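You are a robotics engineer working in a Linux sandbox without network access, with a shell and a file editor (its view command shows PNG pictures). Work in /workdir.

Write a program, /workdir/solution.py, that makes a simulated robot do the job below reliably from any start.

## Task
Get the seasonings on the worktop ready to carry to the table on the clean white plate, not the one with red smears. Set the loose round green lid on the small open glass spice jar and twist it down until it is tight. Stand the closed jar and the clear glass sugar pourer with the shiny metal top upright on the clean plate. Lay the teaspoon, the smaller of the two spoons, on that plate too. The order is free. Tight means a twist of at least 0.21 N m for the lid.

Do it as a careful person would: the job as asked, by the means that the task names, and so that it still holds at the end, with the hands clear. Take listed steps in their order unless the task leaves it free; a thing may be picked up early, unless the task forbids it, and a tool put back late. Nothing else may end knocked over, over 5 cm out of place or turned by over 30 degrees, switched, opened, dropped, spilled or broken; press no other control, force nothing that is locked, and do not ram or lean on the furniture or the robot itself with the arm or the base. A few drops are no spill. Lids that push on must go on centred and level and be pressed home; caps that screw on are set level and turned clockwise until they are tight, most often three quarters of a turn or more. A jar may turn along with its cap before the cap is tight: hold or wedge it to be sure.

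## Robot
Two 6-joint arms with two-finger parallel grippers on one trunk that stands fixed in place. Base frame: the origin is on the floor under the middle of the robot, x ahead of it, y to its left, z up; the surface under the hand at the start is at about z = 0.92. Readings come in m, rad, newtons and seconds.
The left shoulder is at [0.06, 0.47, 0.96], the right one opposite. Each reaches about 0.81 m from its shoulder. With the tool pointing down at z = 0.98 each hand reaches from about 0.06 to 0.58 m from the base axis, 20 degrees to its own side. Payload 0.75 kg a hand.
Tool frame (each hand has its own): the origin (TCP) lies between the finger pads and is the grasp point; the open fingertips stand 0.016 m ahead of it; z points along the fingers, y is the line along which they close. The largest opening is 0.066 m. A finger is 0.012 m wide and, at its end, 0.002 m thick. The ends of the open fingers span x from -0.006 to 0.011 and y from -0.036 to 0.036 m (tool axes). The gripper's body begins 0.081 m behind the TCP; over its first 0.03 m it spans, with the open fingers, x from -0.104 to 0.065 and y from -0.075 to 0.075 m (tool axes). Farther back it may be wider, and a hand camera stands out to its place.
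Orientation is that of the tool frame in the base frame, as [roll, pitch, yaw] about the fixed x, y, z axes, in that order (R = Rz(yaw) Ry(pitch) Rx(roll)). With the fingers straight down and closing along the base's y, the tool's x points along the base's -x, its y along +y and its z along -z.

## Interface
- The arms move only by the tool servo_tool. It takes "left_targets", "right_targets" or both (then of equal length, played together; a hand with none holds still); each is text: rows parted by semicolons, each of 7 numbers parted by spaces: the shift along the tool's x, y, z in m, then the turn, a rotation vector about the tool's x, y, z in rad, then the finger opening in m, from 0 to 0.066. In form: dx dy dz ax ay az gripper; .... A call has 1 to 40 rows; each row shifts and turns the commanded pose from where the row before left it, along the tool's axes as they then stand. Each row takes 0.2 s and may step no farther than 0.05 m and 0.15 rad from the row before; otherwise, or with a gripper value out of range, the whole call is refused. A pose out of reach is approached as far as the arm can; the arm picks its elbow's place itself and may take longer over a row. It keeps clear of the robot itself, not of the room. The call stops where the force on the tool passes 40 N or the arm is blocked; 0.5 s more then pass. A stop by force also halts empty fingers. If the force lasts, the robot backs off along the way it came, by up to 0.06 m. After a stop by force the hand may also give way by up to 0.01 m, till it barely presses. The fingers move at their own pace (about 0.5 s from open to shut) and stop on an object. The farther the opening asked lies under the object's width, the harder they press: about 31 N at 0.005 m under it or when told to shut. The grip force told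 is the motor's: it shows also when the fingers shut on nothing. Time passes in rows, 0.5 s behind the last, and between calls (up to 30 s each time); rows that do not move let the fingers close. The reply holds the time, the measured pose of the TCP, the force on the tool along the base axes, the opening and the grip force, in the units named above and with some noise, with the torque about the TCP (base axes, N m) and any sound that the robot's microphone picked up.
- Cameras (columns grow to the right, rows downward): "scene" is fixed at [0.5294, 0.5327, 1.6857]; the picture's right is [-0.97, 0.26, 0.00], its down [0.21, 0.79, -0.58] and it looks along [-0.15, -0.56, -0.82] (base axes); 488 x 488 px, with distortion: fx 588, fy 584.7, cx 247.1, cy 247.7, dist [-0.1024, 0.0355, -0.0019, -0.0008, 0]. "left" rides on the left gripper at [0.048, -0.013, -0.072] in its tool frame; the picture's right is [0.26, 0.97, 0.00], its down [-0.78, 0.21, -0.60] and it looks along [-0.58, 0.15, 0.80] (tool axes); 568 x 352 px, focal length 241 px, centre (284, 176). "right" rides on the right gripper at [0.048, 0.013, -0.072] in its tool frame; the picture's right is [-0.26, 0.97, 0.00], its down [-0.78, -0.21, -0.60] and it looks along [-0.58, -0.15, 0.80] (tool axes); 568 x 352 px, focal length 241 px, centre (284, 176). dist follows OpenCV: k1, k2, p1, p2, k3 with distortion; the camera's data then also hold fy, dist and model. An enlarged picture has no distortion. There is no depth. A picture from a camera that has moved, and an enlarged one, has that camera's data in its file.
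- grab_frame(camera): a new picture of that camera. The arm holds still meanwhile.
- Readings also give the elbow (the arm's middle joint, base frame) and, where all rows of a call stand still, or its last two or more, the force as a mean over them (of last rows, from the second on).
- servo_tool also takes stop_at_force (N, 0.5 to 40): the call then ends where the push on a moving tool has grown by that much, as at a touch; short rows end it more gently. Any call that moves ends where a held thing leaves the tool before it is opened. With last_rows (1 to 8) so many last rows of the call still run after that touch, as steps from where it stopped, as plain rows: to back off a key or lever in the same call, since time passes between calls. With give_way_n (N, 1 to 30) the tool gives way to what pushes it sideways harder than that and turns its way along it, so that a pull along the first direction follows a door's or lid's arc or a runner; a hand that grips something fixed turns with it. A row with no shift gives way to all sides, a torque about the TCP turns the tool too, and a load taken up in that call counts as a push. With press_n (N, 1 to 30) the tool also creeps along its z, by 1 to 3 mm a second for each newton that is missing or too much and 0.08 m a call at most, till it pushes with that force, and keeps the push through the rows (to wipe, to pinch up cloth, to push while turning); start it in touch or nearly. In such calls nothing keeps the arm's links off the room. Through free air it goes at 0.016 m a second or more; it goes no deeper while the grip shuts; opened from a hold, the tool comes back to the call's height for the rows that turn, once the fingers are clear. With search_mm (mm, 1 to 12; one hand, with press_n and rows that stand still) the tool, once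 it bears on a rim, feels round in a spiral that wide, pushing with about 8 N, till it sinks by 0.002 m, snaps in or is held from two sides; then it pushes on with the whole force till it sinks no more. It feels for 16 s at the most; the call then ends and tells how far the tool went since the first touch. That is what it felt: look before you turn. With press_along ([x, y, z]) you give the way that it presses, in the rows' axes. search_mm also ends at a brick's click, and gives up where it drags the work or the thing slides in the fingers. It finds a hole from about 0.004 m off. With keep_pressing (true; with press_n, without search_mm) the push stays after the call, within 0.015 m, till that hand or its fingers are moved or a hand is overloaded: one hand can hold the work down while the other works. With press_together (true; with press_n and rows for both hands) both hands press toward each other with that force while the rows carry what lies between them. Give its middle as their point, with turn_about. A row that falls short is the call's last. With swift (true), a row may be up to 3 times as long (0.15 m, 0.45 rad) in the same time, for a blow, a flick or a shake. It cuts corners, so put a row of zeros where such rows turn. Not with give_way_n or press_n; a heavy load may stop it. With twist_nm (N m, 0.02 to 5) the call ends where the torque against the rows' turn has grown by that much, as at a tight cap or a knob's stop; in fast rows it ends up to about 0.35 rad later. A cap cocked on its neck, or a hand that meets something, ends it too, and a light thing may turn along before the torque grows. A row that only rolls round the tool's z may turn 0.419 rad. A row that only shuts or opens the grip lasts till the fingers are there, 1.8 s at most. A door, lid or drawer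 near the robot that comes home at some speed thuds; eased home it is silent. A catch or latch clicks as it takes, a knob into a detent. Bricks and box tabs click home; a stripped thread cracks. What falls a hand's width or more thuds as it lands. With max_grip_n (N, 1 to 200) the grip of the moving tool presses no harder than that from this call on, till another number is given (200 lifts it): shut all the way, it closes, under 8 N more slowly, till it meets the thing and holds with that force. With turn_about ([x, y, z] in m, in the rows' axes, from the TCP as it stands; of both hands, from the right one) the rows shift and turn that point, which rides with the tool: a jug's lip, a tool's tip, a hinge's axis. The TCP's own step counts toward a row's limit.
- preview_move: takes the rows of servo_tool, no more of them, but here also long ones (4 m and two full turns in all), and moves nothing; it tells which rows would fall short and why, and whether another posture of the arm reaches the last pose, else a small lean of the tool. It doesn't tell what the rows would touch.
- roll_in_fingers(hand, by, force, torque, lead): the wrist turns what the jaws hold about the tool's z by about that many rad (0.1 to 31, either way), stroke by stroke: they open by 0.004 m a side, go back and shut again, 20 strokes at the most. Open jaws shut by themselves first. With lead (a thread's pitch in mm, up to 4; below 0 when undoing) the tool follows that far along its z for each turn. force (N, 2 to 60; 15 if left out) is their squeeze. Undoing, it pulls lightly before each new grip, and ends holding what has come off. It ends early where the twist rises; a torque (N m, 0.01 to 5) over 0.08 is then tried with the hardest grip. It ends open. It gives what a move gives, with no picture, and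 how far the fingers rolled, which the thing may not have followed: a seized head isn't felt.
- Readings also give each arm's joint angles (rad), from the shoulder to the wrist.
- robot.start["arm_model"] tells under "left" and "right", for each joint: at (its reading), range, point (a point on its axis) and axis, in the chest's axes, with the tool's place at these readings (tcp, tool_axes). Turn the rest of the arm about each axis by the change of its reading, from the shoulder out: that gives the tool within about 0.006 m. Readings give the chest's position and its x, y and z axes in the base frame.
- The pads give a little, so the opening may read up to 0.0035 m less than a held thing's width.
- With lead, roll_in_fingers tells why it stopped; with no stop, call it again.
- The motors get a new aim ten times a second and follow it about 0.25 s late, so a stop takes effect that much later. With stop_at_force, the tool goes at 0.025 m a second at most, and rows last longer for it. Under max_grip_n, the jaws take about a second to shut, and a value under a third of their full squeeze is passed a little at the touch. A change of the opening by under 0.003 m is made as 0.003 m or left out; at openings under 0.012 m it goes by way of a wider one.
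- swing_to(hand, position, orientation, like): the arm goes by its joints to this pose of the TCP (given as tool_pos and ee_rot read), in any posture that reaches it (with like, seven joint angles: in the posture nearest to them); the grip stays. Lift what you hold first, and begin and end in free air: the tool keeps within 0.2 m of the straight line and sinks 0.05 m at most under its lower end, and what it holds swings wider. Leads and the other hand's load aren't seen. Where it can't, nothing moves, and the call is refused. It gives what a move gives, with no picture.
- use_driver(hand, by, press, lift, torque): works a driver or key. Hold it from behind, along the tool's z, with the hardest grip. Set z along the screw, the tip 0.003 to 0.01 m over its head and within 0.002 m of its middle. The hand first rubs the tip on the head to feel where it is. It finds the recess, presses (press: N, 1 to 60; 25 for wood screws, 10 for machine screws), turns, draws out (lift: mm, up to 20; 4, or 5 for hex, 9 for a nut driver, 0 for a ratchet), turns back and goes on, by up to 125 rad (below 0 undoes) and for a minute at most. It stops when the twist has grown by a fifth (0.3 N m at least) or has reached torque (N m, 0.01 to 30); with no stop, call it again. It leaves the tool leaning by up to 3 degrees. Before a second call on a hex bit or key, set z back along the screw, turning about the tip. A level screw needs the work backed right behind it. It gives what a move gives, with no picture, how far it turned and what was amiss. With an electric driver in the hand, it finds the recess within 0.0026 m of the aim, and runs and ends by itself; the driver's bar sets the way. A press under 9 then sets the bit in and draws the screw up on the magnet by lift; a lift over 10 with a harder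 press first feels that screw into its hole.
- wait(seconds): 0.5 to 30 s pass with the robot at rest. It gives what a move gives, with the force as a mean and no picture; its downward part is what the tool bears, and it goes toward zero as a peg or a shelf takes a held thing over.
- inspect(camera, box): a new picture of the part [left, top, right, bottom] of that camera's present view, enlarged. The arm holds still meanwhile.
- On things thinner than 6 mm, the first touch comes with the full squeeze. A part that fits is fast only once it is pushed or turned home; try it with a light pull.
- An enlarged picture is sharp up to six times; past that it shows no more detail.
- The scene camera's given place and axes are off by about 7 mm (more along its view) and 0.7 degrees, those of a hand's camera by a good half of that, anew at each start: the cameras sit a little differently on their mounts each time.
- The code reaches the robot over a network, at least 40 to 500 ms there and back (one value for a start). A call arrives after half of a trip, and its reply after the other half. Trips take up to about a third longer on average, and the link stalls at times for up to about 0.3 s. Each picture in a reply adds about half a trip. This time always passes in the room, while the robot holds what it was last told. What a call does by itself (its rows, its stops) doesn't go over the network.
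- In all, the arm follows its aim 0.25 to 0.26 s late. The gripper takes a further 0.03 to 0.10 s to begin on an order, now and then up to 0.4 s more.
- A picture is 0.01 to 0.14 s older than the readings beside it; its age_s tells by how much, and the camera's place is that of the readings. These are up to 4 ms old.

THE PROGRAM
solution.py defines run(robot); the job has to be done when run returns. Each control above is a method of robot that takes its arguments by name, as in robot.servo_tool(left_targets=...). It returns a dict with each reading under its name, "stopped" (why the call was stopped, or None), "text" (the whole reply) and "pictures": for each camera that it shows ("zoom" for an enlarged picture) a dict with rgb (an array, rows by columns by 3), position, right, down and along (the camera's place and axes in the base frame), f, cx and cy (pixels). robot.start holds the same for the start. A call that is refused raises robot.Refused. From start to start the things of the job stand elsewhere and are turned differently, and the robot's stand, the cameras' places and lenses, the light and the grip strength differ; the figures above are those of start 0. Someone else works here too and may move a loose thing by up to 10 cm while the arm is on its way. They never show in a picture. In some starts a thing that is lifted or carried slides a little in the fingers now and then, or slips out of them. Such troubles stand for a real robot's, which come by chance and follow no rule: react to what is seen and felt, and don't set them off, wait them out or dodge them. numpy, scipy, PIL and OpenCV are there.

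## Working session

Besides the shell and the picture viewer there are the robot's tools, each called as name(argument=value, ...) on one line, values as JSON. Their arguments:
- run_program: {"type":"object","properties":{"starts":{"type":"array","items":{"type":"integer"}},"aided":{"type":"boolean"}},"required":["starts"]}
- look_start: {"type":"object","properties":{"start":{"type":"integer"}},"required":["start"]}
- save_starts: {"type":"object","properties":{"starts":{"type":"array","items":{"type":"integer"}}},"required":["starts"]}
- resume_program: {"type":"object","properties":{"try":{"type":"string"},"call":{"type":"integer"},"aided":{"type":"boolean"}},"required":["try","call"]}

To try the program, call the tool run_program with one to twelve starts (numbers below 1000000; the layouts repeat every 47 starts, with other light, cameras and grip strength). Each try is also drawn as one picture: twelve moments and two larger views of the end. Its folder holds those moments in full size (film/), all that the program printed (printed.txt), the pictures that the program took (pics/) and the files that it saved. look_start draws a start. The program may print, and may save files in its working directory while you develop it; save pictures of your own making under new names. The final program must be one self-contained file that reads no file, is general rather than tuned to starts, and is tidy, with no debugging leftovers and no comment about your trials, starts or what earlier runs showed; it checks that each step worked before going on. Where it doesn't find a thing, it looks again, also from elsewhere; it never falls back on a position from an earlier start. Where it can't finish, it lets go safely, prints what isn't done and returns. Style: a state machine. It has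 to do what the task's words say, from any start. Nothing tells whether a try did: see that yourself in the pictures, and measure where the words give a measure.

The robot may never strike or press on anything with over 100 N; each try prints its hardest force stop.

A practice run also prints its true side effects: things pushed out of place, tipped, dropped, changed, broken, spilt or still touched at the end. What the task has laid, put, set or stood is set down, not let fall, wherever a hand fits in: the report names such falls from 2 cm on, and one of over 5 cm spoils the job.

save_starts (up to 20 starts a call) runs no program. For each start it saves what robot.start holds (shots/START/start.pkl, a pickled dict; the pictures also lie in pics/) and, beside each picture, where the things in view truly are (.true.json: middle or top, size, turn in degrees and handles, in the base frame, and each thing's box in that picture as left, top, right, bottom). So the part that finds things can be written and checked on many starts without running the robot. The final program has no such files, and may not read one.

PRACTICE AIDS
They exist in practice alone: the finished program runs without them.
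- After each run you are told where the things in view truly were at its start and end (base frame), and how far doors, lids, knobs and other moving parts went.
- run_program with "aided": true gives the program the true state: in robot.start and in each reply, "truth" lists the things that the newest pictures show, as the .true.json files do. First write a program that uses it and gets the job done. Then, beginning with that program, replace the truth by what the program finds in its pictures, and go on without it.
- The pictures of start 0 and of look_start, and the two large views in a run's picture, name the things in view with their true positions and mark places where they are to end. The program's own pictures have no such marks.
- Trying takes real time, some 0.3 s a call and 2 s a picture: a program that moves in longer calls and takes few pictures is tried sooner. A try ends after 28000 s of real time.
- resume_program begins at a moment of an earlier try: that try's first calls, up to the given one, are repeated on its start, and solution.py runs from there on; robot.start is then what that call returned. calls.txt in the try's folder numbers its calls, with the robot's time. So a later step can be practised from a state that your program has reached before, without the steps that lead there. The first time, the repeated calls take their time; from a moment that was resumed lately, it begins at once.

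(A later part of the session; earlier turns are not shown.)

```bash
cd /workdir && wc -l src/*.py && cat src/f_job.py
```

```text
  106 src/a_kin.py
  221 src/b_arm.py
  277 src/c_cal.py
  117 src/d_find.py
  382 src/e_plan.py
  520 src/f_job.py
 1623 total
# ---------------------------------------------------------------- seeing and handling

# Poses of the hands for looking: azimuth toward the middle, reach, height, pitch, roll.
SURVEY = [(0.45, 0.32, 1.19, 0.0, -0.6), (0.57, 0.44, 1.13, 0.0, -1.6), (0.9, 0.42, 1.19, 0.15, -0.6),
          (1.05, 0.48, 1.13, 0.17, 0.0), (0.85, 0.51, 1.19, 0.5, 0.4), (0.75, 0.56, 1.13, 0.5, -0.2),
          (0.75, 0.45, 1.12, 0.0, 0.6), (0.5, 0.42, 1.19, 0.15, 1.2), (0.7, 0.36, 1.12, 0.6, 0.0)]
PARKED = (0.9, 0.19, 1.27, 0.45, 0.25)
THINGS = ("plate", "jar", "pourer", "lid", "spoon")
WEIGHTS = {"spoon": 0.02, "lid": 0.01, "jar": 0.1, "pourer": 0.25}
WIDTHS = {"spoon": (0.0011, 0.012), "lid": (0.031, 0.043), "jar": (0.036, 0.047), "pourer": (0.015, 0.036)}
# How far from its last place the teaspoon is sought: a spoon beyond that is the other one.
STRAY = {"spoon": 0.22}


class Trouble(Exception):
    """A step didn't work out as planned."""


def station(arm, azimuth, reach, height, pitch, roll):
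    side = 1 if arm.side == "left" else -1
    position = SHOULDER[arm.side] * [1, 1, 0] + reach * heading(-side * azimuth) + height * UP
    return pose(position, tool_axes(-side * azimuth, pitch, side * roll))


class Worker:
    """The two arms and the cameras, with what they know of the scene: finds things and moves them."""

    def __init__(self, robot):
        self.robot = robot
        self.arms = self.left, self.right = Arm(robot, "left"), Arm(robot, "right")
        self.camera, self.scene = SceneCamera(), Scene()
        self.held = None
        self.doubts = {}
        self.false_alarms = collections.Counter()
        self.viewpoints = itertools.cycle([0.0, 0.12, -0.12])

    def trace(self, *a, **k):
        pass

    def look(self, owner, around=None, radius=0.0, arms=None):
        """A view without what the arms cover; enlarged to a radius round a place, if one is given."""
        if around is None:
            picture = self.robot.grab_frame(camera=owner.side)["pictures"][owner.side]
        else:
            ring = [[*around[:2], TABLE] + radius * heading(a) + rise * UP for a in range(7) for rise in (0, 0.1)]
            picture = self.robot.inspect(camera=owner.side, box=owner.plain_view.box_round(ring))["pictures"]["zoom"]
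        hulls = [hull for arm in arms or self.arms
                 for hull in arm.finger_hulls() + ([] if arm is owner else arm.body_hulls())]
        view = View(owner, picture, hulls, around is not None)
        if around is None:
            owner.plain_view = view
        return view

    def watch(self, place, radius):
        """Enlarged views of a place from the scene camera and from the parked hands."""
        return [self.look(owner, place, radius) for owner in (self.camera, *filter(self.is_parked, self.arms))]

    def look_round(self):
        """Views of the worktop from the hands' stations, which differ each time, and from the scene camera."""
        views, turn = [], next(self.viewpoints)
        for arm in self.arms:
            for azimuth, *rest in SURVEY:
                self.travel(arm, station(arm, azimuth + turn, *rest))
                views.append(self.look(arm))
            self.park(arm)
        self.look(self.camera)
        return views + self.watch([0.45, 0.0], 0.3)

    def unblocked(self, views, name, place):
        """The views without the parts where other things stand in front of this one."""
        middle = np.array([place[0], place[1], TABLE])
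        frames = {other: self.scene.frame(other) for other in ("jar", "pourer") if other in self.scene.places}
        if self.held:
            frames[self.held.name] = self.held.arm.tool @ np.linalg.inv(self.held.grasp)
        frames.pop(name, None)
        return [view.without([skin(other, frame) for other, frame in frames.items() if name == "plate"
                              or np.linalg.norm(frame[:3, 3] - view.eye) < np.linalg.norm(middle - view.eye)])
                for view in views]

    def search(self, name, views, near, within):
        """The score and the place of the best match for a thing, on the worktop or on the plate."""
        scene, kind, fits = self.scene, self.scene.looks(name), []
        places = [near] + find(kind, views, near, within)
        if name != "plate" and "plate" in scene.places and scene.off_plate_centre(near) < within + 0.08:
            places += find(kind, views, scene.places["plate"], 0.09, PLATE_PROFILE[1][0] + 0.002)
        for place in places:
            clear = self.unblocked(views, name, place)
            place = refine(kind, place, clear, scene.floor(name, place))
            fits.append((match(kind, place[None], clear, 0.004, scene.floor(name, place))[0][0], place))
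        return max(fits, key=lambda fit: fit[0] + 0.04 * (fit is fits[0]))

    def review(self, arm, focus, skip=None):
        """Checks the things against new pictures; tells whether all are where they were."""
        scene, views, same = self.scene, self.watch(focus, 0.17) + [self.look(arm)], True
        for name in [name for name in THINGS if name in scene.places]:
            old = scene.places[name]
            clear = self.unblocked(views, name, old)
            (score,), (seen,) = match(scene.looks(name), old[None], clear, 0.004, scene.floor(name, old))
            self.trace("review", thing=name, seen=seen, score=score, place=old)
            if seen < 0.5 or score > (0.12 if scene.on_plate(name) else 0.55) or name == skip:
                continue
            margin = 0.15 * (1 + self.false_alarms[name])
            better, new = self.search(name, clear, old, 0.13)
            if better > max(SURE[name], score + margin) and np.linalg.norm((new - old)[:2]) > 0.007:
                self.trace("moved", thing=name, score=score, new=better, shift=(new - old) * 1000)
                scene.shift(name, new)
            elif score > 0.25 - margin:
                continue
            self.doubts[name], same = old, False
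        return same

    def go(self, arm, targets, pace):
        if not arm.glide(targets, pace):
            raise Trouble(f"the {arm.side} arm was stopped: {arm.reply['stopped']}")

    def travel(self, arm, target):
        """Goes up and then over the things to a pose."""
        if target is None or arm.solve(target) is None:
            raise Trouble(f"the place is out of the {arm.side} arm's reach")
        high = above(arm, arm.tool)
        if high is not None and high[2, 3] > arm.tool[2, 3] + 0.01:
            self.go(arm, [high], 0.025)
        arm.grip = OPEN
        arm.anchor()
        if not arm.swing(target):
            raise Trouble(f"the {arm.side} arm was stopped: {arm.reply['stopped']}")

    def is_parked(self, arm):
        return np.linalg.norm(difference(station(arm, *PARKED), arm.tool)[:3]) < 0.04

    def park(self, *arms):
        for arm in arms:
            if not self.is_parked(arm):
                self.travel(arm, station(arm, *PARKED))

    def approach(self, arm, tool, skip=None):
        """Brings a hand to its stand-off before a grasp; tells whether all is still as it was planned for."""
        near = stand_off(tool)
        self.travel(arm, above(arm, near))
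        if not self.review(arm, tool[:3, 3], skip):
            return False
        self.go(arm, [near], 0.02)
        return self.review(arm, tool[:3, 3], skip)

    def take(self, name, arm, grasp, place):
        """Closes a hand on a thing from its stand-off."""
        tool = self.scene.frame(name, place) @ grasp
        arm.grip = OPENINGS[name]
        self.go(arm, [tool @ pose([0, 0, -0.02]), tool], 0.008)
        miss = arm.settle(tool)
        self.trace("at grasp", thing=name, miss=difference(arm.tool, tool), place=place)
        if miss > 0.005:
            raise Trouble(f"the hand didn't get to the {name}")
        arm.set_grip(0)
        self.trace("shut", thing=name, width=arm.width, miss=difference(arm.tool, tool))
        self.check_hold(name, arm)

    def pick_up(self, move):
        self.take(move.name, move.arm, move.grasp, move.start)
        self.held, move.arm.load = move, WEIGHTS[move.name]
        del self.scene.places[move.name]

    @staticmethod
    def holds(name, arm):
        return WIDTHS[name][0] < arm.width < WIDTHS[name][1]

    def check_hold(self, name, arm):
        if not self.holds(name, arm):
            raise Trouble(f"the {name} isn't in the fingers as it should be")

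    def release(self, arm, opening):
        arm.load = 0.0
        arm.set_grip(opening)
        self.go(arm, [arm.tool @ pose([0, 0, -0.02]), stand_off(arm.tool)], 0.01)

    def carry_to(self, goals):
        """Carries the held thing along its way, and on to another goal if the things there have moved."""
        move = leg = self.held
        for _ in range(3):
            self.go(move.arm, leg.way, 0.012)
            self.trace("carried", thing=move.name, width=move.arm.width, miss=difference(move.arm.tool, leg.way[-1]))
            self.check_hold(move.name, move.arm)
            if self.review(move.arm, leg.goal):
                return leg.goal
            planner = Planner(self.scene, move.name)
            leg = planner.deliver(move.arm, leg.goal, move.grasp, planner.best_reaches(move.arm, goals(), move.grasp, 3))
            if leg.arm is None:
                break
            move.way = move.way + leg.way
        raise Trouble(f"there is no way to set the {move.name} down")

    def set_down(self, place):
        name, arm = self.held.name, self.held.arm
        tool = self.scene.frame(name, place) @ self.held.grasp
        self.go(arm, [shifted(tool, 0.008 * UP)], 0.006)
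        arm.settle(shifted(tool, 0.008 * UP), 0.002)
        arm.glide([shifted(tool, -0.003 * UP)], 0.003)
        self.trace("down", thing=name, width=arm.width, miss=difference(arm.tool, tool))
< truncated lines 245-262 >
...02, OPEN)))
            self.park(arm)

    def transfer(self, name, goals, arms, bound=TOO_COSTLY):
        """Carries a thing to one of the goals; tells whether there was a way to try it."""
        move = Planner(self.scene, name).move(arms, goals(), bound)
        self.trace("plan", thing=name, cost=move.cost, arm=move.arm and move.arm.side, goal=move.goal, grasp=move.grasp)
        if move.arm is None:
            return False
        self.park(self.right if move.arm is self.left else self.left)
        if self.approach(move.arm, self.scene.frame(name, move.start) @ move.grasp):
            self.pick_up(move)
            self.set_down(self.carry_to(goals))
        return True

    def bring(self, name, goals):
        """One move toward a thing's goals: straight there, over to the left hand, or a neighbour out of the way."""
        scene = self.scene
        for bound in (5.0, TOO_COSTLY):
            if self.transfer(name, goals, self.arms, bound):
                return
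            if name in RELAY_REACH and self.transfer(name, lambda: relay_spots(scene, self.left, name), [self.right], bound):
                return
        near = [(np.linalg.norm((place - scene.places[name])[:2]), other) for other, place in scene.places.items()
                if other not in (name, "plate") and not scene.on_plate(other)]
        for distance, other in sorted(near):
            if distance < 0.25 and self.transfer(
                    other, lambda: spots_apart(scene, *self.arms, other, name, distance + 0.06), self.arms):
                return
        raise Trouble(f"there is no free way for the {name}")


# ---------------------------------------------------------------- the job

# While it turns the lid, the right hand keeps its fingers this far round from the left hand's housing.
FINGER_BERTH = 0.7
# Torques (N m) beyond that of the free thread: the lid begins to bind, is tight, and is well past that.
BINDING, TIGHT, VERY_TIGHT = 0.11, 0.23, 0.36
# A lid that is tight after a smaller turn than this is cocked on the neck.
LEAST_TWIST = 3.0
# Heights at which the lid's lower edge may be while it is on the jar; over the last one it rests on the rim.
LID_HEIGHTS, LID_HIGH = np.arange(0.085, 0.105, 0.001), 0.0965
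# The left hand's pads centre the jar between them; along its fingers, the lid is tried at these offsets.
SEAT_OFFSETS = (0.0, 0.0, 0.005, -0.005, 0.01, -0.01)
# How often a state may be entered.
PATIENCE = collections.defaultdict(lambda: 8, survey=3, choose=80, look_again=40, ready_jar=16, seat_lid=20, twist_lid=20)


class Job(Worker):
    """The state machine: each state is a method that does one step and returns the next state."""

    def __init__(self, robot):
        super().__init__(robot)
        self.visits = collections.Counter()
        self.lid_move, self.seat_offsets = None, iter(())
        self.torques, self.turned, self.tight = [0.08] * 3, 0.0, False

    def stroke(self):
        """The right wrist's angle at the start of a stroke on the lid, and the stroke's length."""
        jar = self.scene.places["jar"]
        start = self.right.azimuth(jar) - self.left.azimuth(jar) - np.pi / 2 + FINGER_BERTH
        return start, min(np.pi - 2 * FINGER_BERTH, JOINT_HIGH[5] - 0.15 - start)

    def cap_pose(self, place, floor, turn=0.0):
        """The right hand's pose for a lid at a place and height, so far into a stroke."""
        return pose([place[0], place[1], TABLE + floor], rot_z(self.right.azimuth(place) - self.stroke()[0] - turn)) @ CAP_HOLD

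    def see_lid(self, place, floors):
        """Finds the lid over the jar with both hands' cameras: its place and height."""
        self.left.note(self.right.reply)
        score, seen_at, floor = fit_lid(place, [self.look(self.left), self.look(self.right, arms=[self.right])], floors)
        self.trace("lid", thing="lid", score=score, shift=(seen_at - place) * 1000, floor=floor, place=seen_at)
        if score < 0.15:
            raise Trouble("the lid isn't where it should be")
        return seen_at, floor

    def undone(self):
        """The parts of the job that are still to do, in their order, by the state that does each."""
        parts = {"lay_spoon": ("the teaspoon on the plate", self.scene.on_plate("spoon")),
                 "ready_jar": ("the lid tight on the jar", self.scene.capped and self.tight),
                 "stand_jar": ("the jar on the plate", self.scene.on_plate("jar")),
                 "stand_pourer": ("the sugar pourer on the plate", self.scene.on_plate("pourer"))}
        return {state: words for state, (words, done) in parts.items() if not done}

    def survey(self):
        """Calibrates arms and cameras, finds the things and charts the clutter."""
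        self.park(*self.arms)
        views = self.look_round()
        calibrated = calibrate(views, self.arms)
        self.scene.places = {}
        for name in THINGS:
            score, place = self.search(name, views, np.array([0.45, 0, 0]), 1.0)
            self.trace("found", thing=name, score=score, place=place)
            if score > SURE[name]:
                self.scene.places[name] = place
        self.scene.chart(views)
        self.trace("surveyed", ok=calibrated)
        return "choose" if calibrated and len(self.scene.places) == len(THINGS) else "survey"

    def choose(self):
        if self.doubts:
            return "look_again"
        return next(iter(self.undone()), "check")

    def look_again(self):
        """Finds the things whose places are in doubt, from the parked hands or else from all stations."""
        scene, all_round = self.scene, None
        self.park(*self.arms)
        for name in [name for name in THINGS if name in self.doubts]:
            old, hint = self.doubts[name], scene.places[name]
            views = self.watch(hint, 0.15)
            score, place = self.search(name, views, hint, 0.13)
            self.trace("again", thing=name, score=score, shift=(place - hint) * 1000, place=place)
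            if score < SURE[name]:
                all_round = all_round or self.look_round()
                score, place = self.search(name, all_round + views, hint, STRAY.get(name, 1.0))
                self.trace("again", thing=name, score=score, shift=(place - hint) * 1000, place=place)
            if score < SURE[name]:
                print(f"The {name} can't be found, or it doesn't stand upright.")
                del scene.places[name]
                return "finish"
            scene.places[name] = place
            del self.doubts[name]
            if old is not hint:
                self.false_alarms[name] += np.linalg.norm((place - old)[:2]) < 0.005
        return "choose"

    def lay_spoon(self):
        self.bring("spoon", lambda: plate_goals(self.scene, "spoon"))
        return "choose"

    def ready_jar(self):
        """Brings jar and lid to places where both hands can work on them."""
        scene = self.scene
        here = work_cost(scene, *self.arms, scene.places["jar"])
        if here > min([cost for _, cost in work_spots(scene, *self.arms)], default=0) + (3.0 if scene.capped else 1.0):
            self.bring("jar", lambda: work_spots(scene, *self.arms))
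        elif not scene.capped and (here > 6 or not Planner(scene, "lid").picks([self.right], [(CAP_HOLD, TOO_COSTLY - 6)])):
            self.bring("lid", lambda: lid_spots(scene, self.right))
        else:
            return "steady_jar"
        return "choose"

    def steady_jar(self):
        """The left hand takes hold of the jar where it stands."""
        self.park(self.right)
        place = self.scene.places["jar"]
        if not self.approach(self.left, steady_cost(self.scene, self.left, place)[1]):
            return "choose"
        self.take("jar", self.left, STEADY_HOLD, np.r_[place[:2], self.left.azimuth(place)])
        self.scene.places["jar"] = place = (self.left.tool @ np.linalg.inv(STEADY_HOLD))[:3, 3] * [1, 1, 0]
        if not self.scene.capped:
            return "take_lid"
        self.travel(self.right, self.cap_pose(place, 0.15))
        self.right.grip = OPENINGS["lid"]
        return "twist_lid"

    def take_lid(self):
        planner, arm, jar = Planner(self.scene, "lid"), self.right, self.scene.places["jar"]
        planner.others = np.r_[planner.others, np.insert(apply(self.left.tool, HAND_POINTS), 2, 0.005, 1)]
        picks = planner.picks([arm], [(CAP_HOLD, 0.0)])
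        if not picks or work_cost(self.scene, self.left, arm, jar) > TOO_COSTLY:
            raise Trouble("the lid can't be taken where it lies now")
        tool = self.scene.frame("lid", picks[0][3]) @ CAP_HOLD
        if not self.approach(arm, tool, skip="jar"):
            return "recover"
        over = self.cap_pose(jar, 0.118)
        high = shifted(tool, (over[2, 3] - tool[2, 3]) * UP)
        while arm.solve(high, 0.04) is None and arm.reach(high[:3, 3]) > 0.4:
            high = shifted(high, -0.01 * heading(arm.azimuth(high[:3, 3])))
        self.lid_move = Move(0.0, "lid", arm, CAP_HOLD, picks[0][3], jar, [shifted(tool, LIFT * UP), high, over])
        self.pick_up(self.lid_move)
        self.go(arm, self.lid_move.way, 0.014)
        self.seat_offsets = iter(SEAT_OFFSETS)
        return "seat_lid"

    def seat_lid(self):
        """Centres the lid over the jar and presses it down round the neck."""
        arm, offset = self.right, next(self.seat_offsets, None)
        if offset is None:
            raise Trouble("the lid doesn't go over the jar's neck")
        jar = self.scene.places["jar"] + offset * self.left.tool[:3, 2] * [1, 1, 0]
        self.go(arm, [self.cap_pose(jar, 0.11)], 0.006)
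        self.check_hold("lid", arm)
        lid = arm.tool @ np.linalg.inv(CAP_HOLD)
        place, floor = self.see_lid(lid[:3, 3] * [1, 1, 0], lid[2, 3] - TABLE + np.arange(-0.006, 0.004, 0.001))
        aim = shifted(arm.tool, np.r_[(jar - place)[:2], 0.104 - floor])
        self.go(arm, [aim], 0.004)
        arm.settle(aim, 0.0009)
        self.trace("over", thing="lid", miss=difference(arm.tool, aim))
        sank = arm.seek()
        self.trace("sought", thing="lid", miss=difference(arm.tool, aim), sank=sank)
        self.check_hold("lid", arm)
        seated = sank > 0.007 or aim[2, 3] - arm.tool[2, 3] > 0.011
        arm.anchor()
        if seated:
            self.scene.places["jar"], self.scene.capped = jar, True
            arm.grip, arm.load, self.held, self.turned = OPENINGS["lid"], 0.0, None, 0.0
        for _ in range(4):
            self.go(arm, [shifted(arm.tool, 0.025 * UP)], 0.005)
            arm.anchor()
            if not arm.adrift:
                break
        return "twist_lid" if seated else "seat_lid"

    def grip_lid(self, turn=0.0):
        """Closes the right hand on the lid that is on the jar; tells whether the lid sits down on the neck."""
        arm, jar = self.right, self.scene.places["jar"]
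        self.go(arm, [self.cap_pose(jar, LID_SEAT + 0.012, turn)], 0.015)
        place, floor = self.see_lid(jar, LID_HEIGHTS)
        tool = self.cap_pose(place, floor if floor > LID_HIGH else LID_SEAT, turn)
        self.go(arm, [tool], 0.005)
        arm.settle(tool, 0.001)
        arm.set_grip(0)
        self.check_hold("lid", arm)
        return floor < LID_HIGH

    def leave_lid(self):
        self.right.set_grip(OPENINGS["lid"])
        self.go(self.right, [shifted(self.right.tool, 0.016 * UP)], 0.008)

    def twist_lid(self):
        """One stroke of the wrist, clockwise, that ends early when the lid is tight."""
        arm, room, twists, firm = self.right, self.stroke()[1], [], False
        if not self.grip_lid() and self.turned < LEAST_TWIST:
            return "undo_lid"
        arm.glide([shifted(arm.tool, -0.003 * UP)], 0.003)
        while room > 0.02 and not firm:
            binding = self.torques[-1] - np.median(self.torques) > BINDING
            step = min(0.05 if binding or not twists else 0.2, room)
            self.torques.append(arm.roll(step))
            room, self.turned = room - step, self.turned + step
            twists.append(self.torques[-1] - np.median(self.torques))
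            firm = min(twists[-2:]) > VERY_TIGHT or (len(twists) > 9 and np.median(twists[-9:]) > TIGHT)
        self.trace("stroke", thing="lid", torques=[int(100 * t) for t in self.torques[-len(twists):]], turned=self.turned)
        if firm and self.turned < LEAST_TWIST:
            return "undo_lid"
        self.leave_lid()
        if not firm:
            return "twist_lid"
        self.tight = True
        self.park(arm)
        self.release(self.left, OPEN)
        self.doubts["jar"] = self.scene.places["jar"]
        return "choose"

    def undo_lid(self):
        """Turns back a lid that binds too early or rests on the rim, and lifts it off for another try."""
        arm = self.right
        while self.turned > 0:
            back = min(self.turned + 0.3, self.stroke()[1])
            self.leave_lid()
            self.grip_lid(back)
            arm.roll(-back)
            self.turned -= back - 0.2
        self.held, self.scene.capped, self.torques = self.lid_move, False, [0.08] * 3
        self.go(arm, [shifted(arm.tool, 0.022 * UP)], 0.004)
        return "seat_lid"

    def stand_jar(self):
        self.bring("jar", lambda: plate_goals(self.scene, "jar"))
        return "choose"

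    def stand_pourer(self):
        self.bring("pourer", lambda: plate_goals(self.scene, "pourer"))
        return "choose"

    def recover(self):
        """Lets go of everything, sees whether the lid is on the jar, and doubts every place."""
        scene = self.scene
        self.let_go()
        if len(scene.places) + scene.capped < len(THINGS):
            return "survey"
        if not self.tight:
            jar = scene.places["jar"]
            lid = scene.places.pop("lid", jar)
            scene.capped = fit_lid(jar, self.watch(jar, 0.1), LID_HEIGHTS)[0] > SURE["lid"]
            if not scene.capped:
                scene.places["lid"] = lid
        self.doubts = {name: self.doubts.get(name, place) for name, place in scene.places.items()}
        return "choose"

    def check(self):
        """A last look at the plate and all that is on it."""
        self.doubts = dict(self.scene.places)
        return "choose" if self.look_again() == "choose" and self.undone() else "finish"

    def work(self, state="survey"):
        while state != "finish" and self.visits[state] < PATIENCE[state]:
            self.trace("state", state=state)
            self.visits[state] += 1
            try:
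                state = getattr(self, state)()
            except Exception as trouble:
                self.trace("trouble", text=__import__("traceback").format_exc())
                print(f"In {state}: {trouble}.")
                state = "recover"
        with contextlib.suppress(Trouble, self.robot.Refused):
            self.let_go()
        for words in self.undone().values():
            print(f"Not done: {words}.")


def run(robot):
    Job(robot).work()
```

```bash
cd /workdir && sed -n 185,225p src/f_job.py && cat src/b_arm.py
```

```text
            planner = Planner(self.scene, move.name)
            leg = planner.deliver(move.arm, leg.goal, move.grasp, planner.best_reaches(move.arm, goals(), move.grasp, 3))
            if leg.arm is None:
                break
            move.way = move.way + leg.way
        raise Trouble(f"there is no way to set the {move.name} down")

    def set_down(self, place):
        name, arm = self.held.name, self.held.arm
        tool = self.scene.frame(name, place) @ self.held.grasp
        self.go(arm, [shifted(tool, 0.008 * UP)], 0.006)
        arm.settle(shifted(tool, 0.008 * UP), 0.002)
        arm.glide([shifted(tool, -0.003 * UP)], 0.003)
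        self.trace("down", thing=name, width=arm.width, miss=difference(arm.tool, tool))
        self.scene.places[name], self.doubts[name], self.held = place, place, None
        self.release(arm, OPENINGS[name])
        self.trace("placed", thing=name, goal=place)

    def let_go(self):
        """Takes a held thing back the way it came and sets it down, then takes both hands away."""
        move = self.held
        if move and self.holds(move.name, move.arm):
            here = np.argmin([np.linalg.norm(tool[:3, 3] - move.arm.tool[:3, 3]) for tool in move.way])
            self.go(move.arm, move.way[here::-1], 0.012)
            self.set_down(move.start)
        elif move:
            self.scene.places[move.name], self.held = move.arm.tool[:3, 3] * [1, 1, 0], None
            move.arm.load = 0.0
        for arm in (self.right, self.left):
            arm.anchor()
            if arm.tool[2, 3] < TABLE + 0.17:
                self.release(arm, max(arm.grip, min(arm.width + 0.02, OPEN)))
            self.park(arm)

    def transfer(self, name, goals, arms, bound=TOO_COSTLY):
        """Carries a thing to one of the goals; tells whether there was a way to try it."""
        move = Planner(self.scene, name).move(arms, goals(), bound)
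        self.trace("plan", thing=name, cost=move.cost, arm=move.arm and move.arm.side, goal=move.goal, grasp=move.grasp)
        if move.arm is None:
            return False
        self.park(self.right if move.arm is self.left else self.left)
# ---------------------------------------------------------------- arms

# What calibration finds for an arm: joint offsets, shift and turn of the camera on its mount,
# shift of the fingers on the wrist, shift and tilt of the arm's foot.
ERROR_SPREAD = np.array([0.012] * 3 + [0.045] * 3 + [0.004] * 3 + [0.005] * 3 + [0.001] * 3
                        + [0.004, 0.004, 0.002, 0.003, 0.003])
# How far a joint's command runs ahead of it when it turns forward and backward: a part from
# friction alone (rad) and a part that grows with the weight it bears (rad per N m).
LAG_FORWARD = np.array([[0.002, 0.006, 0.006, 0, 0.001, 0], [0, -0.0019, -0.0008, 0, -0.007, 0]])
LAG_BACKWARD = np.array([[-0.002, -0.016, 0.0, 0, -0.007, 0], [0, -0.0042, -0.0022, 0, -0.009, 0]])
LEAST_TURN = np.array([0.001, 0.004, 0.001, 0, 0.001, 0])
# The hand behind its fingers as boxes in tool axes: finger rail, camera, housing, wrist.
HAND_BOXES = [((-0.03, 0.03), (-0.075, 0.075), (-0.111, -0.07)), ((0.02, 0.066), (-0.035, 0.035), (-0.1, -0.058)),
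              ((-0.104, -0.03), (-0.03, 0.03), (-0.135, -0.085)), ((-0.035, 0.035), (-0.04, 0.04), (-0.24, -0.111))]
HAND_CORNERS = np.array([(0, 0.033, 0.016), (0, -0.033, 0.016)] + [c for b in HAND_BOXES for c in itertools.product(*b)])
FINGER_HULL = np.array([[0.01, 0, 0.016], [-0.001, 0, 0.016], [0.01, 0.002, 0.016], [0.029, 0, -0.042],
                        [0.029, 0.015, -0.042], [0.024, 0.035, -0.046], [-0.016, 0, -0.065], [-0.012, 0.06, -0.055]])


class SceneCamera:
    """The fixed camera, treated like one on a hand that never moves."""

    side, joints, width = "scene", None, 0.0
    spread = np.array([1e-6] * 6 + [0.008] * 3 + [0.012] * 3 + [1e-6] * 8)

    def __init__(self):
        self.errors = np.zeros(len(self.spread))
        self.wood, self.plain_view = [0.44, -0.04, 5.0], None

    @staticmethod
    def tool_at(joints, errors=None):
        return np.eye(4)


class Arm:
    """One arm, steered in true poses: it allows for its own errors and for the friction in its joints."""

    spread = ERROR_SPREAD

    def __init__(self, robot, side):
        self.robot, self.side = robot, side
        self.errors = np.zeros(len(ERROR_SPREAD))
        self.grip, self.load = OPEN, 0.0
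        self.wood, self.plain_view = [0.44, -0.04, 5.0], None
        self.note(robot.start)
        self.aim, self.adrift = self.joints, True

    def note(self, reply):
        self.reply = reply
        self.width = reply[self.side + "_gripper_width"]
        q = np.delete(reply[self.side + "_joint angles"], 2) * ([-1, 1, 1, -1, 1, -1] if self.side == "left" else 1)
        slopes = jacobian(lambda x: forward(self.side, x), q)[:3]
        self.joints = q + np.linalg.pinv(slopes) @ (reply[self.side + "_tool_pos"] - forward(self.side, q)[:3, 3])

    def foot(self, errors):
        tilt = rot([errors[18], errors[19], 0])
        return pose(errors[15:18] + SHOULDER[self.side] - tilt @ SHOULDER[self.side], tilt)

    def tool_at(self, joints, errors=None):
        errors = self.errors if errors is None else errors
        return self.foot(errors) @ forward(self.side, joints + errors[:6]) @ pose(errors[12:15])

    @property
    def tool(self):
        return self.tool_at(self.joints)

    def finger_hulls(self):
        return [apply(self.tool, (FINGER_HULL + [0, self.width / 2, 0]) * [1, side, 1]) for side in (-1, 1)]

    def body_hulls(self):
        """Corners of the hand's parts, the forearm and the upper arm."""
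        cube = 0.04 * np.array(list(itertools.product((-1, 1), repeat=3)))
        wrist, elbow = apply(self.tool, [0, 0, -HAND]), np.array(self.reply[self.side + "_elbow"])
        return ([apply(self.tool, list(itertools.product(*box))) for box in HAND_BOXES]
                + [np.r_[wrist + cube, elbow + 1.5 * cube], np.r_[elbow + 1.5 * cube, SHOULDER[self.side] + 2 * cube]])

    def azimuth(self, point):
        return np.arctan2(*(point[:2] - SHOULDER[self.side][:2])[::-1])

    def reach(self, point):
        return np.linalg.norm(point[:2] - SHOULDER[self.side][:2])

    def solve(self, target, margin=0.0):
        """The joint readings at which the tool truly has this pose, or None if it is out of reach."""
        frame = np.linalg.inv(self.foot(self.errors)) @ target @ pose(-self.errors[12:15])
        q = inverse(self.side, frame)
        if q is not None and abs(q[4]) < 0.35:
            # The wrist is nearly straight: keep the hand in the arm's plane, or the forearm would flip.
            turn = wrap(self.azimuth(frame[:3, 3]) - np.arctan2(frame[1, 2], frame[0, 2]))
            q = inverse(self.side, pose(frame[:3, 3], rot_z(turn) @ frame[:3, :3])) if abs(turn) < 0.06 else None
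        if q is None:
            return None
        q = q - self.errors[:6]
        return q if np.all(q > JOINT_LOW + margin) and np.all(q < JOINT_HIGH - margin) else None

    def lag(self, q, ways):
        """How far the commands must run ahead before the joints follow, each going its way."""
        arms = np.sin([q[1] + ELBOW_SET, q[1] + q[2], q[1] + q[2] + q[4]])
        shares = arms * (np.array([6.4, 3.8, 0.7]) + 9.8 * self.load * np.array([UPPER_ARM, FOREARM, HAND]))
        torque = np.array([0, shares.sum(), shares[1:].sum(), 0, shares[2], 0])
        return np.where(ways > 0, LAG_FORWARD[0] + LAG_FORWARD[1] * torque, LAG_BACKWARD[0] + LAG_BACKWARD[1] * torque)

    def send(self, aims):
        """Plays joint commands as rows of servo_tool; tells whether all of them ran."""
        rows, frame = [], forward(self.side, self.aim)
        for a, b in zip([self.aim] + aims, aims):
            step = difference(forward(self.side, b), forward(self.side, a))
            parts = int(max(np.linalg.norm(step[:3]) / 0.046, np.linalg.norm(step[3:]) / 0.142)) + 1
            for k in range(1, parts + 1):
                target = forward(self.side, a + (b - a) * k / parts)
                row = np.linalg.inv(frame) @ target
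                rows.append(" ".join(f"{v:.6f}" for v in (*row[:3, 3], *rotvec(row[:3, :3]), self.grip)))
                frame = target
        self.aim = aims[-1]
        for k in range(0, len(rows), 40):
            self.note(self.robot.servo_tool(**{self.side + "_targets": "; ".join(rows[k:k + 40])}))
            if self.reply["stopped"] or "out of reach" in self.reply["text"]:
                self.aim, self.adrift = self.joints, True
                return False
        return True

    def lead(self, path):
        """The commands that lead the joints along a path of readings, each ahead by its lag."""
        lead, turned, aims = self.aim - self.joints, self.joints, []
        for q in path:
            moving = abs(q - turned) >= LEAST_TURN
            lead = np.where(moving, self.lag(q, np.sign(q - turned)), lead)
            turned = np.where(moving, q, turned)
            aims.append(turned + lead)
        return aims

    def follow(self, path):
        """Follows a path of readings, taking it up again after a stop that the posture explains: the servo falls
        short at a straight wrist, and friction reads as a large force at a straight elbow."""
        for _ in range(6):
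            if self.send(self.lead(path)):
                return True
            if self.reply["stopped"] and not ("force" in self.reply["stopped"] and self.joints[2] < 0.9):
                break
            self.anchor()
            path = path[np.argmin([np.linalg.norm(difference(self.tool_at(q), self.tool)) for q in path]):]
        return False

    def swing(self, target):
        """Goes to a pose joint by joint, for long ways high over the things."""
        start, end = self.joints, self.solve(target)
        step = difference(target, self.tool)
        count = max(np.linalg.norm(step[:3]) / 0.028, np.linalg.norm(step[3:]) / 0.1, abs(end - start).max() / 0.1)
        for rise in np.arange(0, 0.4, 0.04):
            path = [start + s * (end - start) - [0, rise * np.sin(np.pi * s), 0, 0, 0, 0] for s in ease(count)]
            heights = [apply(self.tool_at(q), HAND_CORNERS)[:, 2].min() for q in path]
            if min(heights) > min(heights[0], heights[-1]) - 0.008:
                break
        return self.follow(path)

    def glide(self, targets, pace):
        """Goes through poses in straight lines, by `pace` a row."""
        corners = [self.tool] + list(targets)
        steps = [difference(b, a) for a, b in zip(corners, corners[1:])]
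        marks = np.cumsum([0] + [max(np.linalg.norm(s[:3]), 0.15 * np.linalg.norm(s[3:]), 1e-6) for s in steps])
        path = []
        for s in ease(marks[-1] / pace):
            k = min(np.searchsorted(marks, s * marks[-1]), len(steps)) - 1
            part = steps[k] * (s * marks[-1] - marks[k]) / (marks[k + 1] - marks[k])
            path.append(self.solve(pose(corners[k][:3, 3] + part[:3], rot(part[3:]) @ corners[k][:3, :3]), -0.05))
        return self.follow([q for q in path if q is not None] or [self.joints])

    def settle(self, target, within=0.0013):
        """Corrects what friction has left over; the sticky shoulder is moved only if it must be."""
        weights = np.array([1 / 0.0003] * 3 + [1 / 0.005] * 3)
        for near in within * np.array([1, 1, 1.2, 1.5, 1.9, 2.3, 2.7, 3]):
            miss = difference(target, self.tool)
            if np.linalg.norm(miss[:3]) < near and np.linalg.norm(miss[3:]) < 12 * near:
                break
            slopes = jacobian(self.tool_at, self.joints) * weights[:, None]
            for shoulder in (1 / 0.01, 1e5):
                damping = np.diag([10, shoulder, 10, 50, 10, 10]) ** 2
                change = np.linalg.solve(slopes.T @ slopes + damping, slopes.T @ (miss * weights))
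                if abs(change[1]) > 0.004:
                    break
            ways = np.sign(change)
            slack = np.maximum(ways * (self.joints + self.lag(self.joints, ways) - self.aim) - LEAST_TURN / 2, 0)
            aim = self.aim + np.where(abs(change) >= LEAST_TURN, change + 0.8 * ways * slack * (LEAST_TURN > 0), 0)
            if not self.send([aim, aim]):
                break
        return np.linalg.norm(difference(target, self.tool)[:3])

    def anchor(self):
        """Ties the command to the arm's present place, if a call has left it unknown."""
        if not self.adrift:
            return
        here = forward(self.side, self.joints)
        with contextlib.suppress(self.robot.Refused):
            self.note(self.robot.swing_to(hand=self.side, position=here[:3, 3].tolist(),
                                          orientation=Rotation.from_matrix(here[:3, :3]).as_euler("xyz").tolist(),
                                          like=list(self.reply[self.side + "_joint angles"])))
            self.aim, self.adrift = self.joints if inverse(self.side, here) is None else inverse(self.side, here), False

    def roll(self, angle):
        """Turns the wrist alone; gives the torque that it then meets."""
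        self.send([self.aim + [0, 0, 0, 0, 0, angle]])
        return -self.tool[:3, 2] @ self.reply[self.side + "_torque"]

    def seek(self):
        """Presses what the hand holds down on a rim and feels round till it sinks; gives how far it sank."""
        rows = "; ".join([f"0 0 0 0 0 0 {self.grip}"] * 5)
        self.note(self.robot.servo_tool(**{self.side + "_targets": rows}, press_n=8, search_mm=5))
        self.aim, self.adrift = self.joints, True
        return -self.reply.get(f"the {self.side} tool went since the first touch", [0, 0, 0])[2]

    def set_grip(self, opening):
        self.grip = float(np.clip(opening, 0, OPEN))
        self.send([self.aim] * 2)


def ease(count):
    """Shares of a way that start and end gently, about `count` steps' worth."""
    t = np.linspace(0, 1, int(1.3 * count) + 3)[1:]
    return t - 0.8 * np.sin(2 * np.pi * t) / (2 * np.pi)
```

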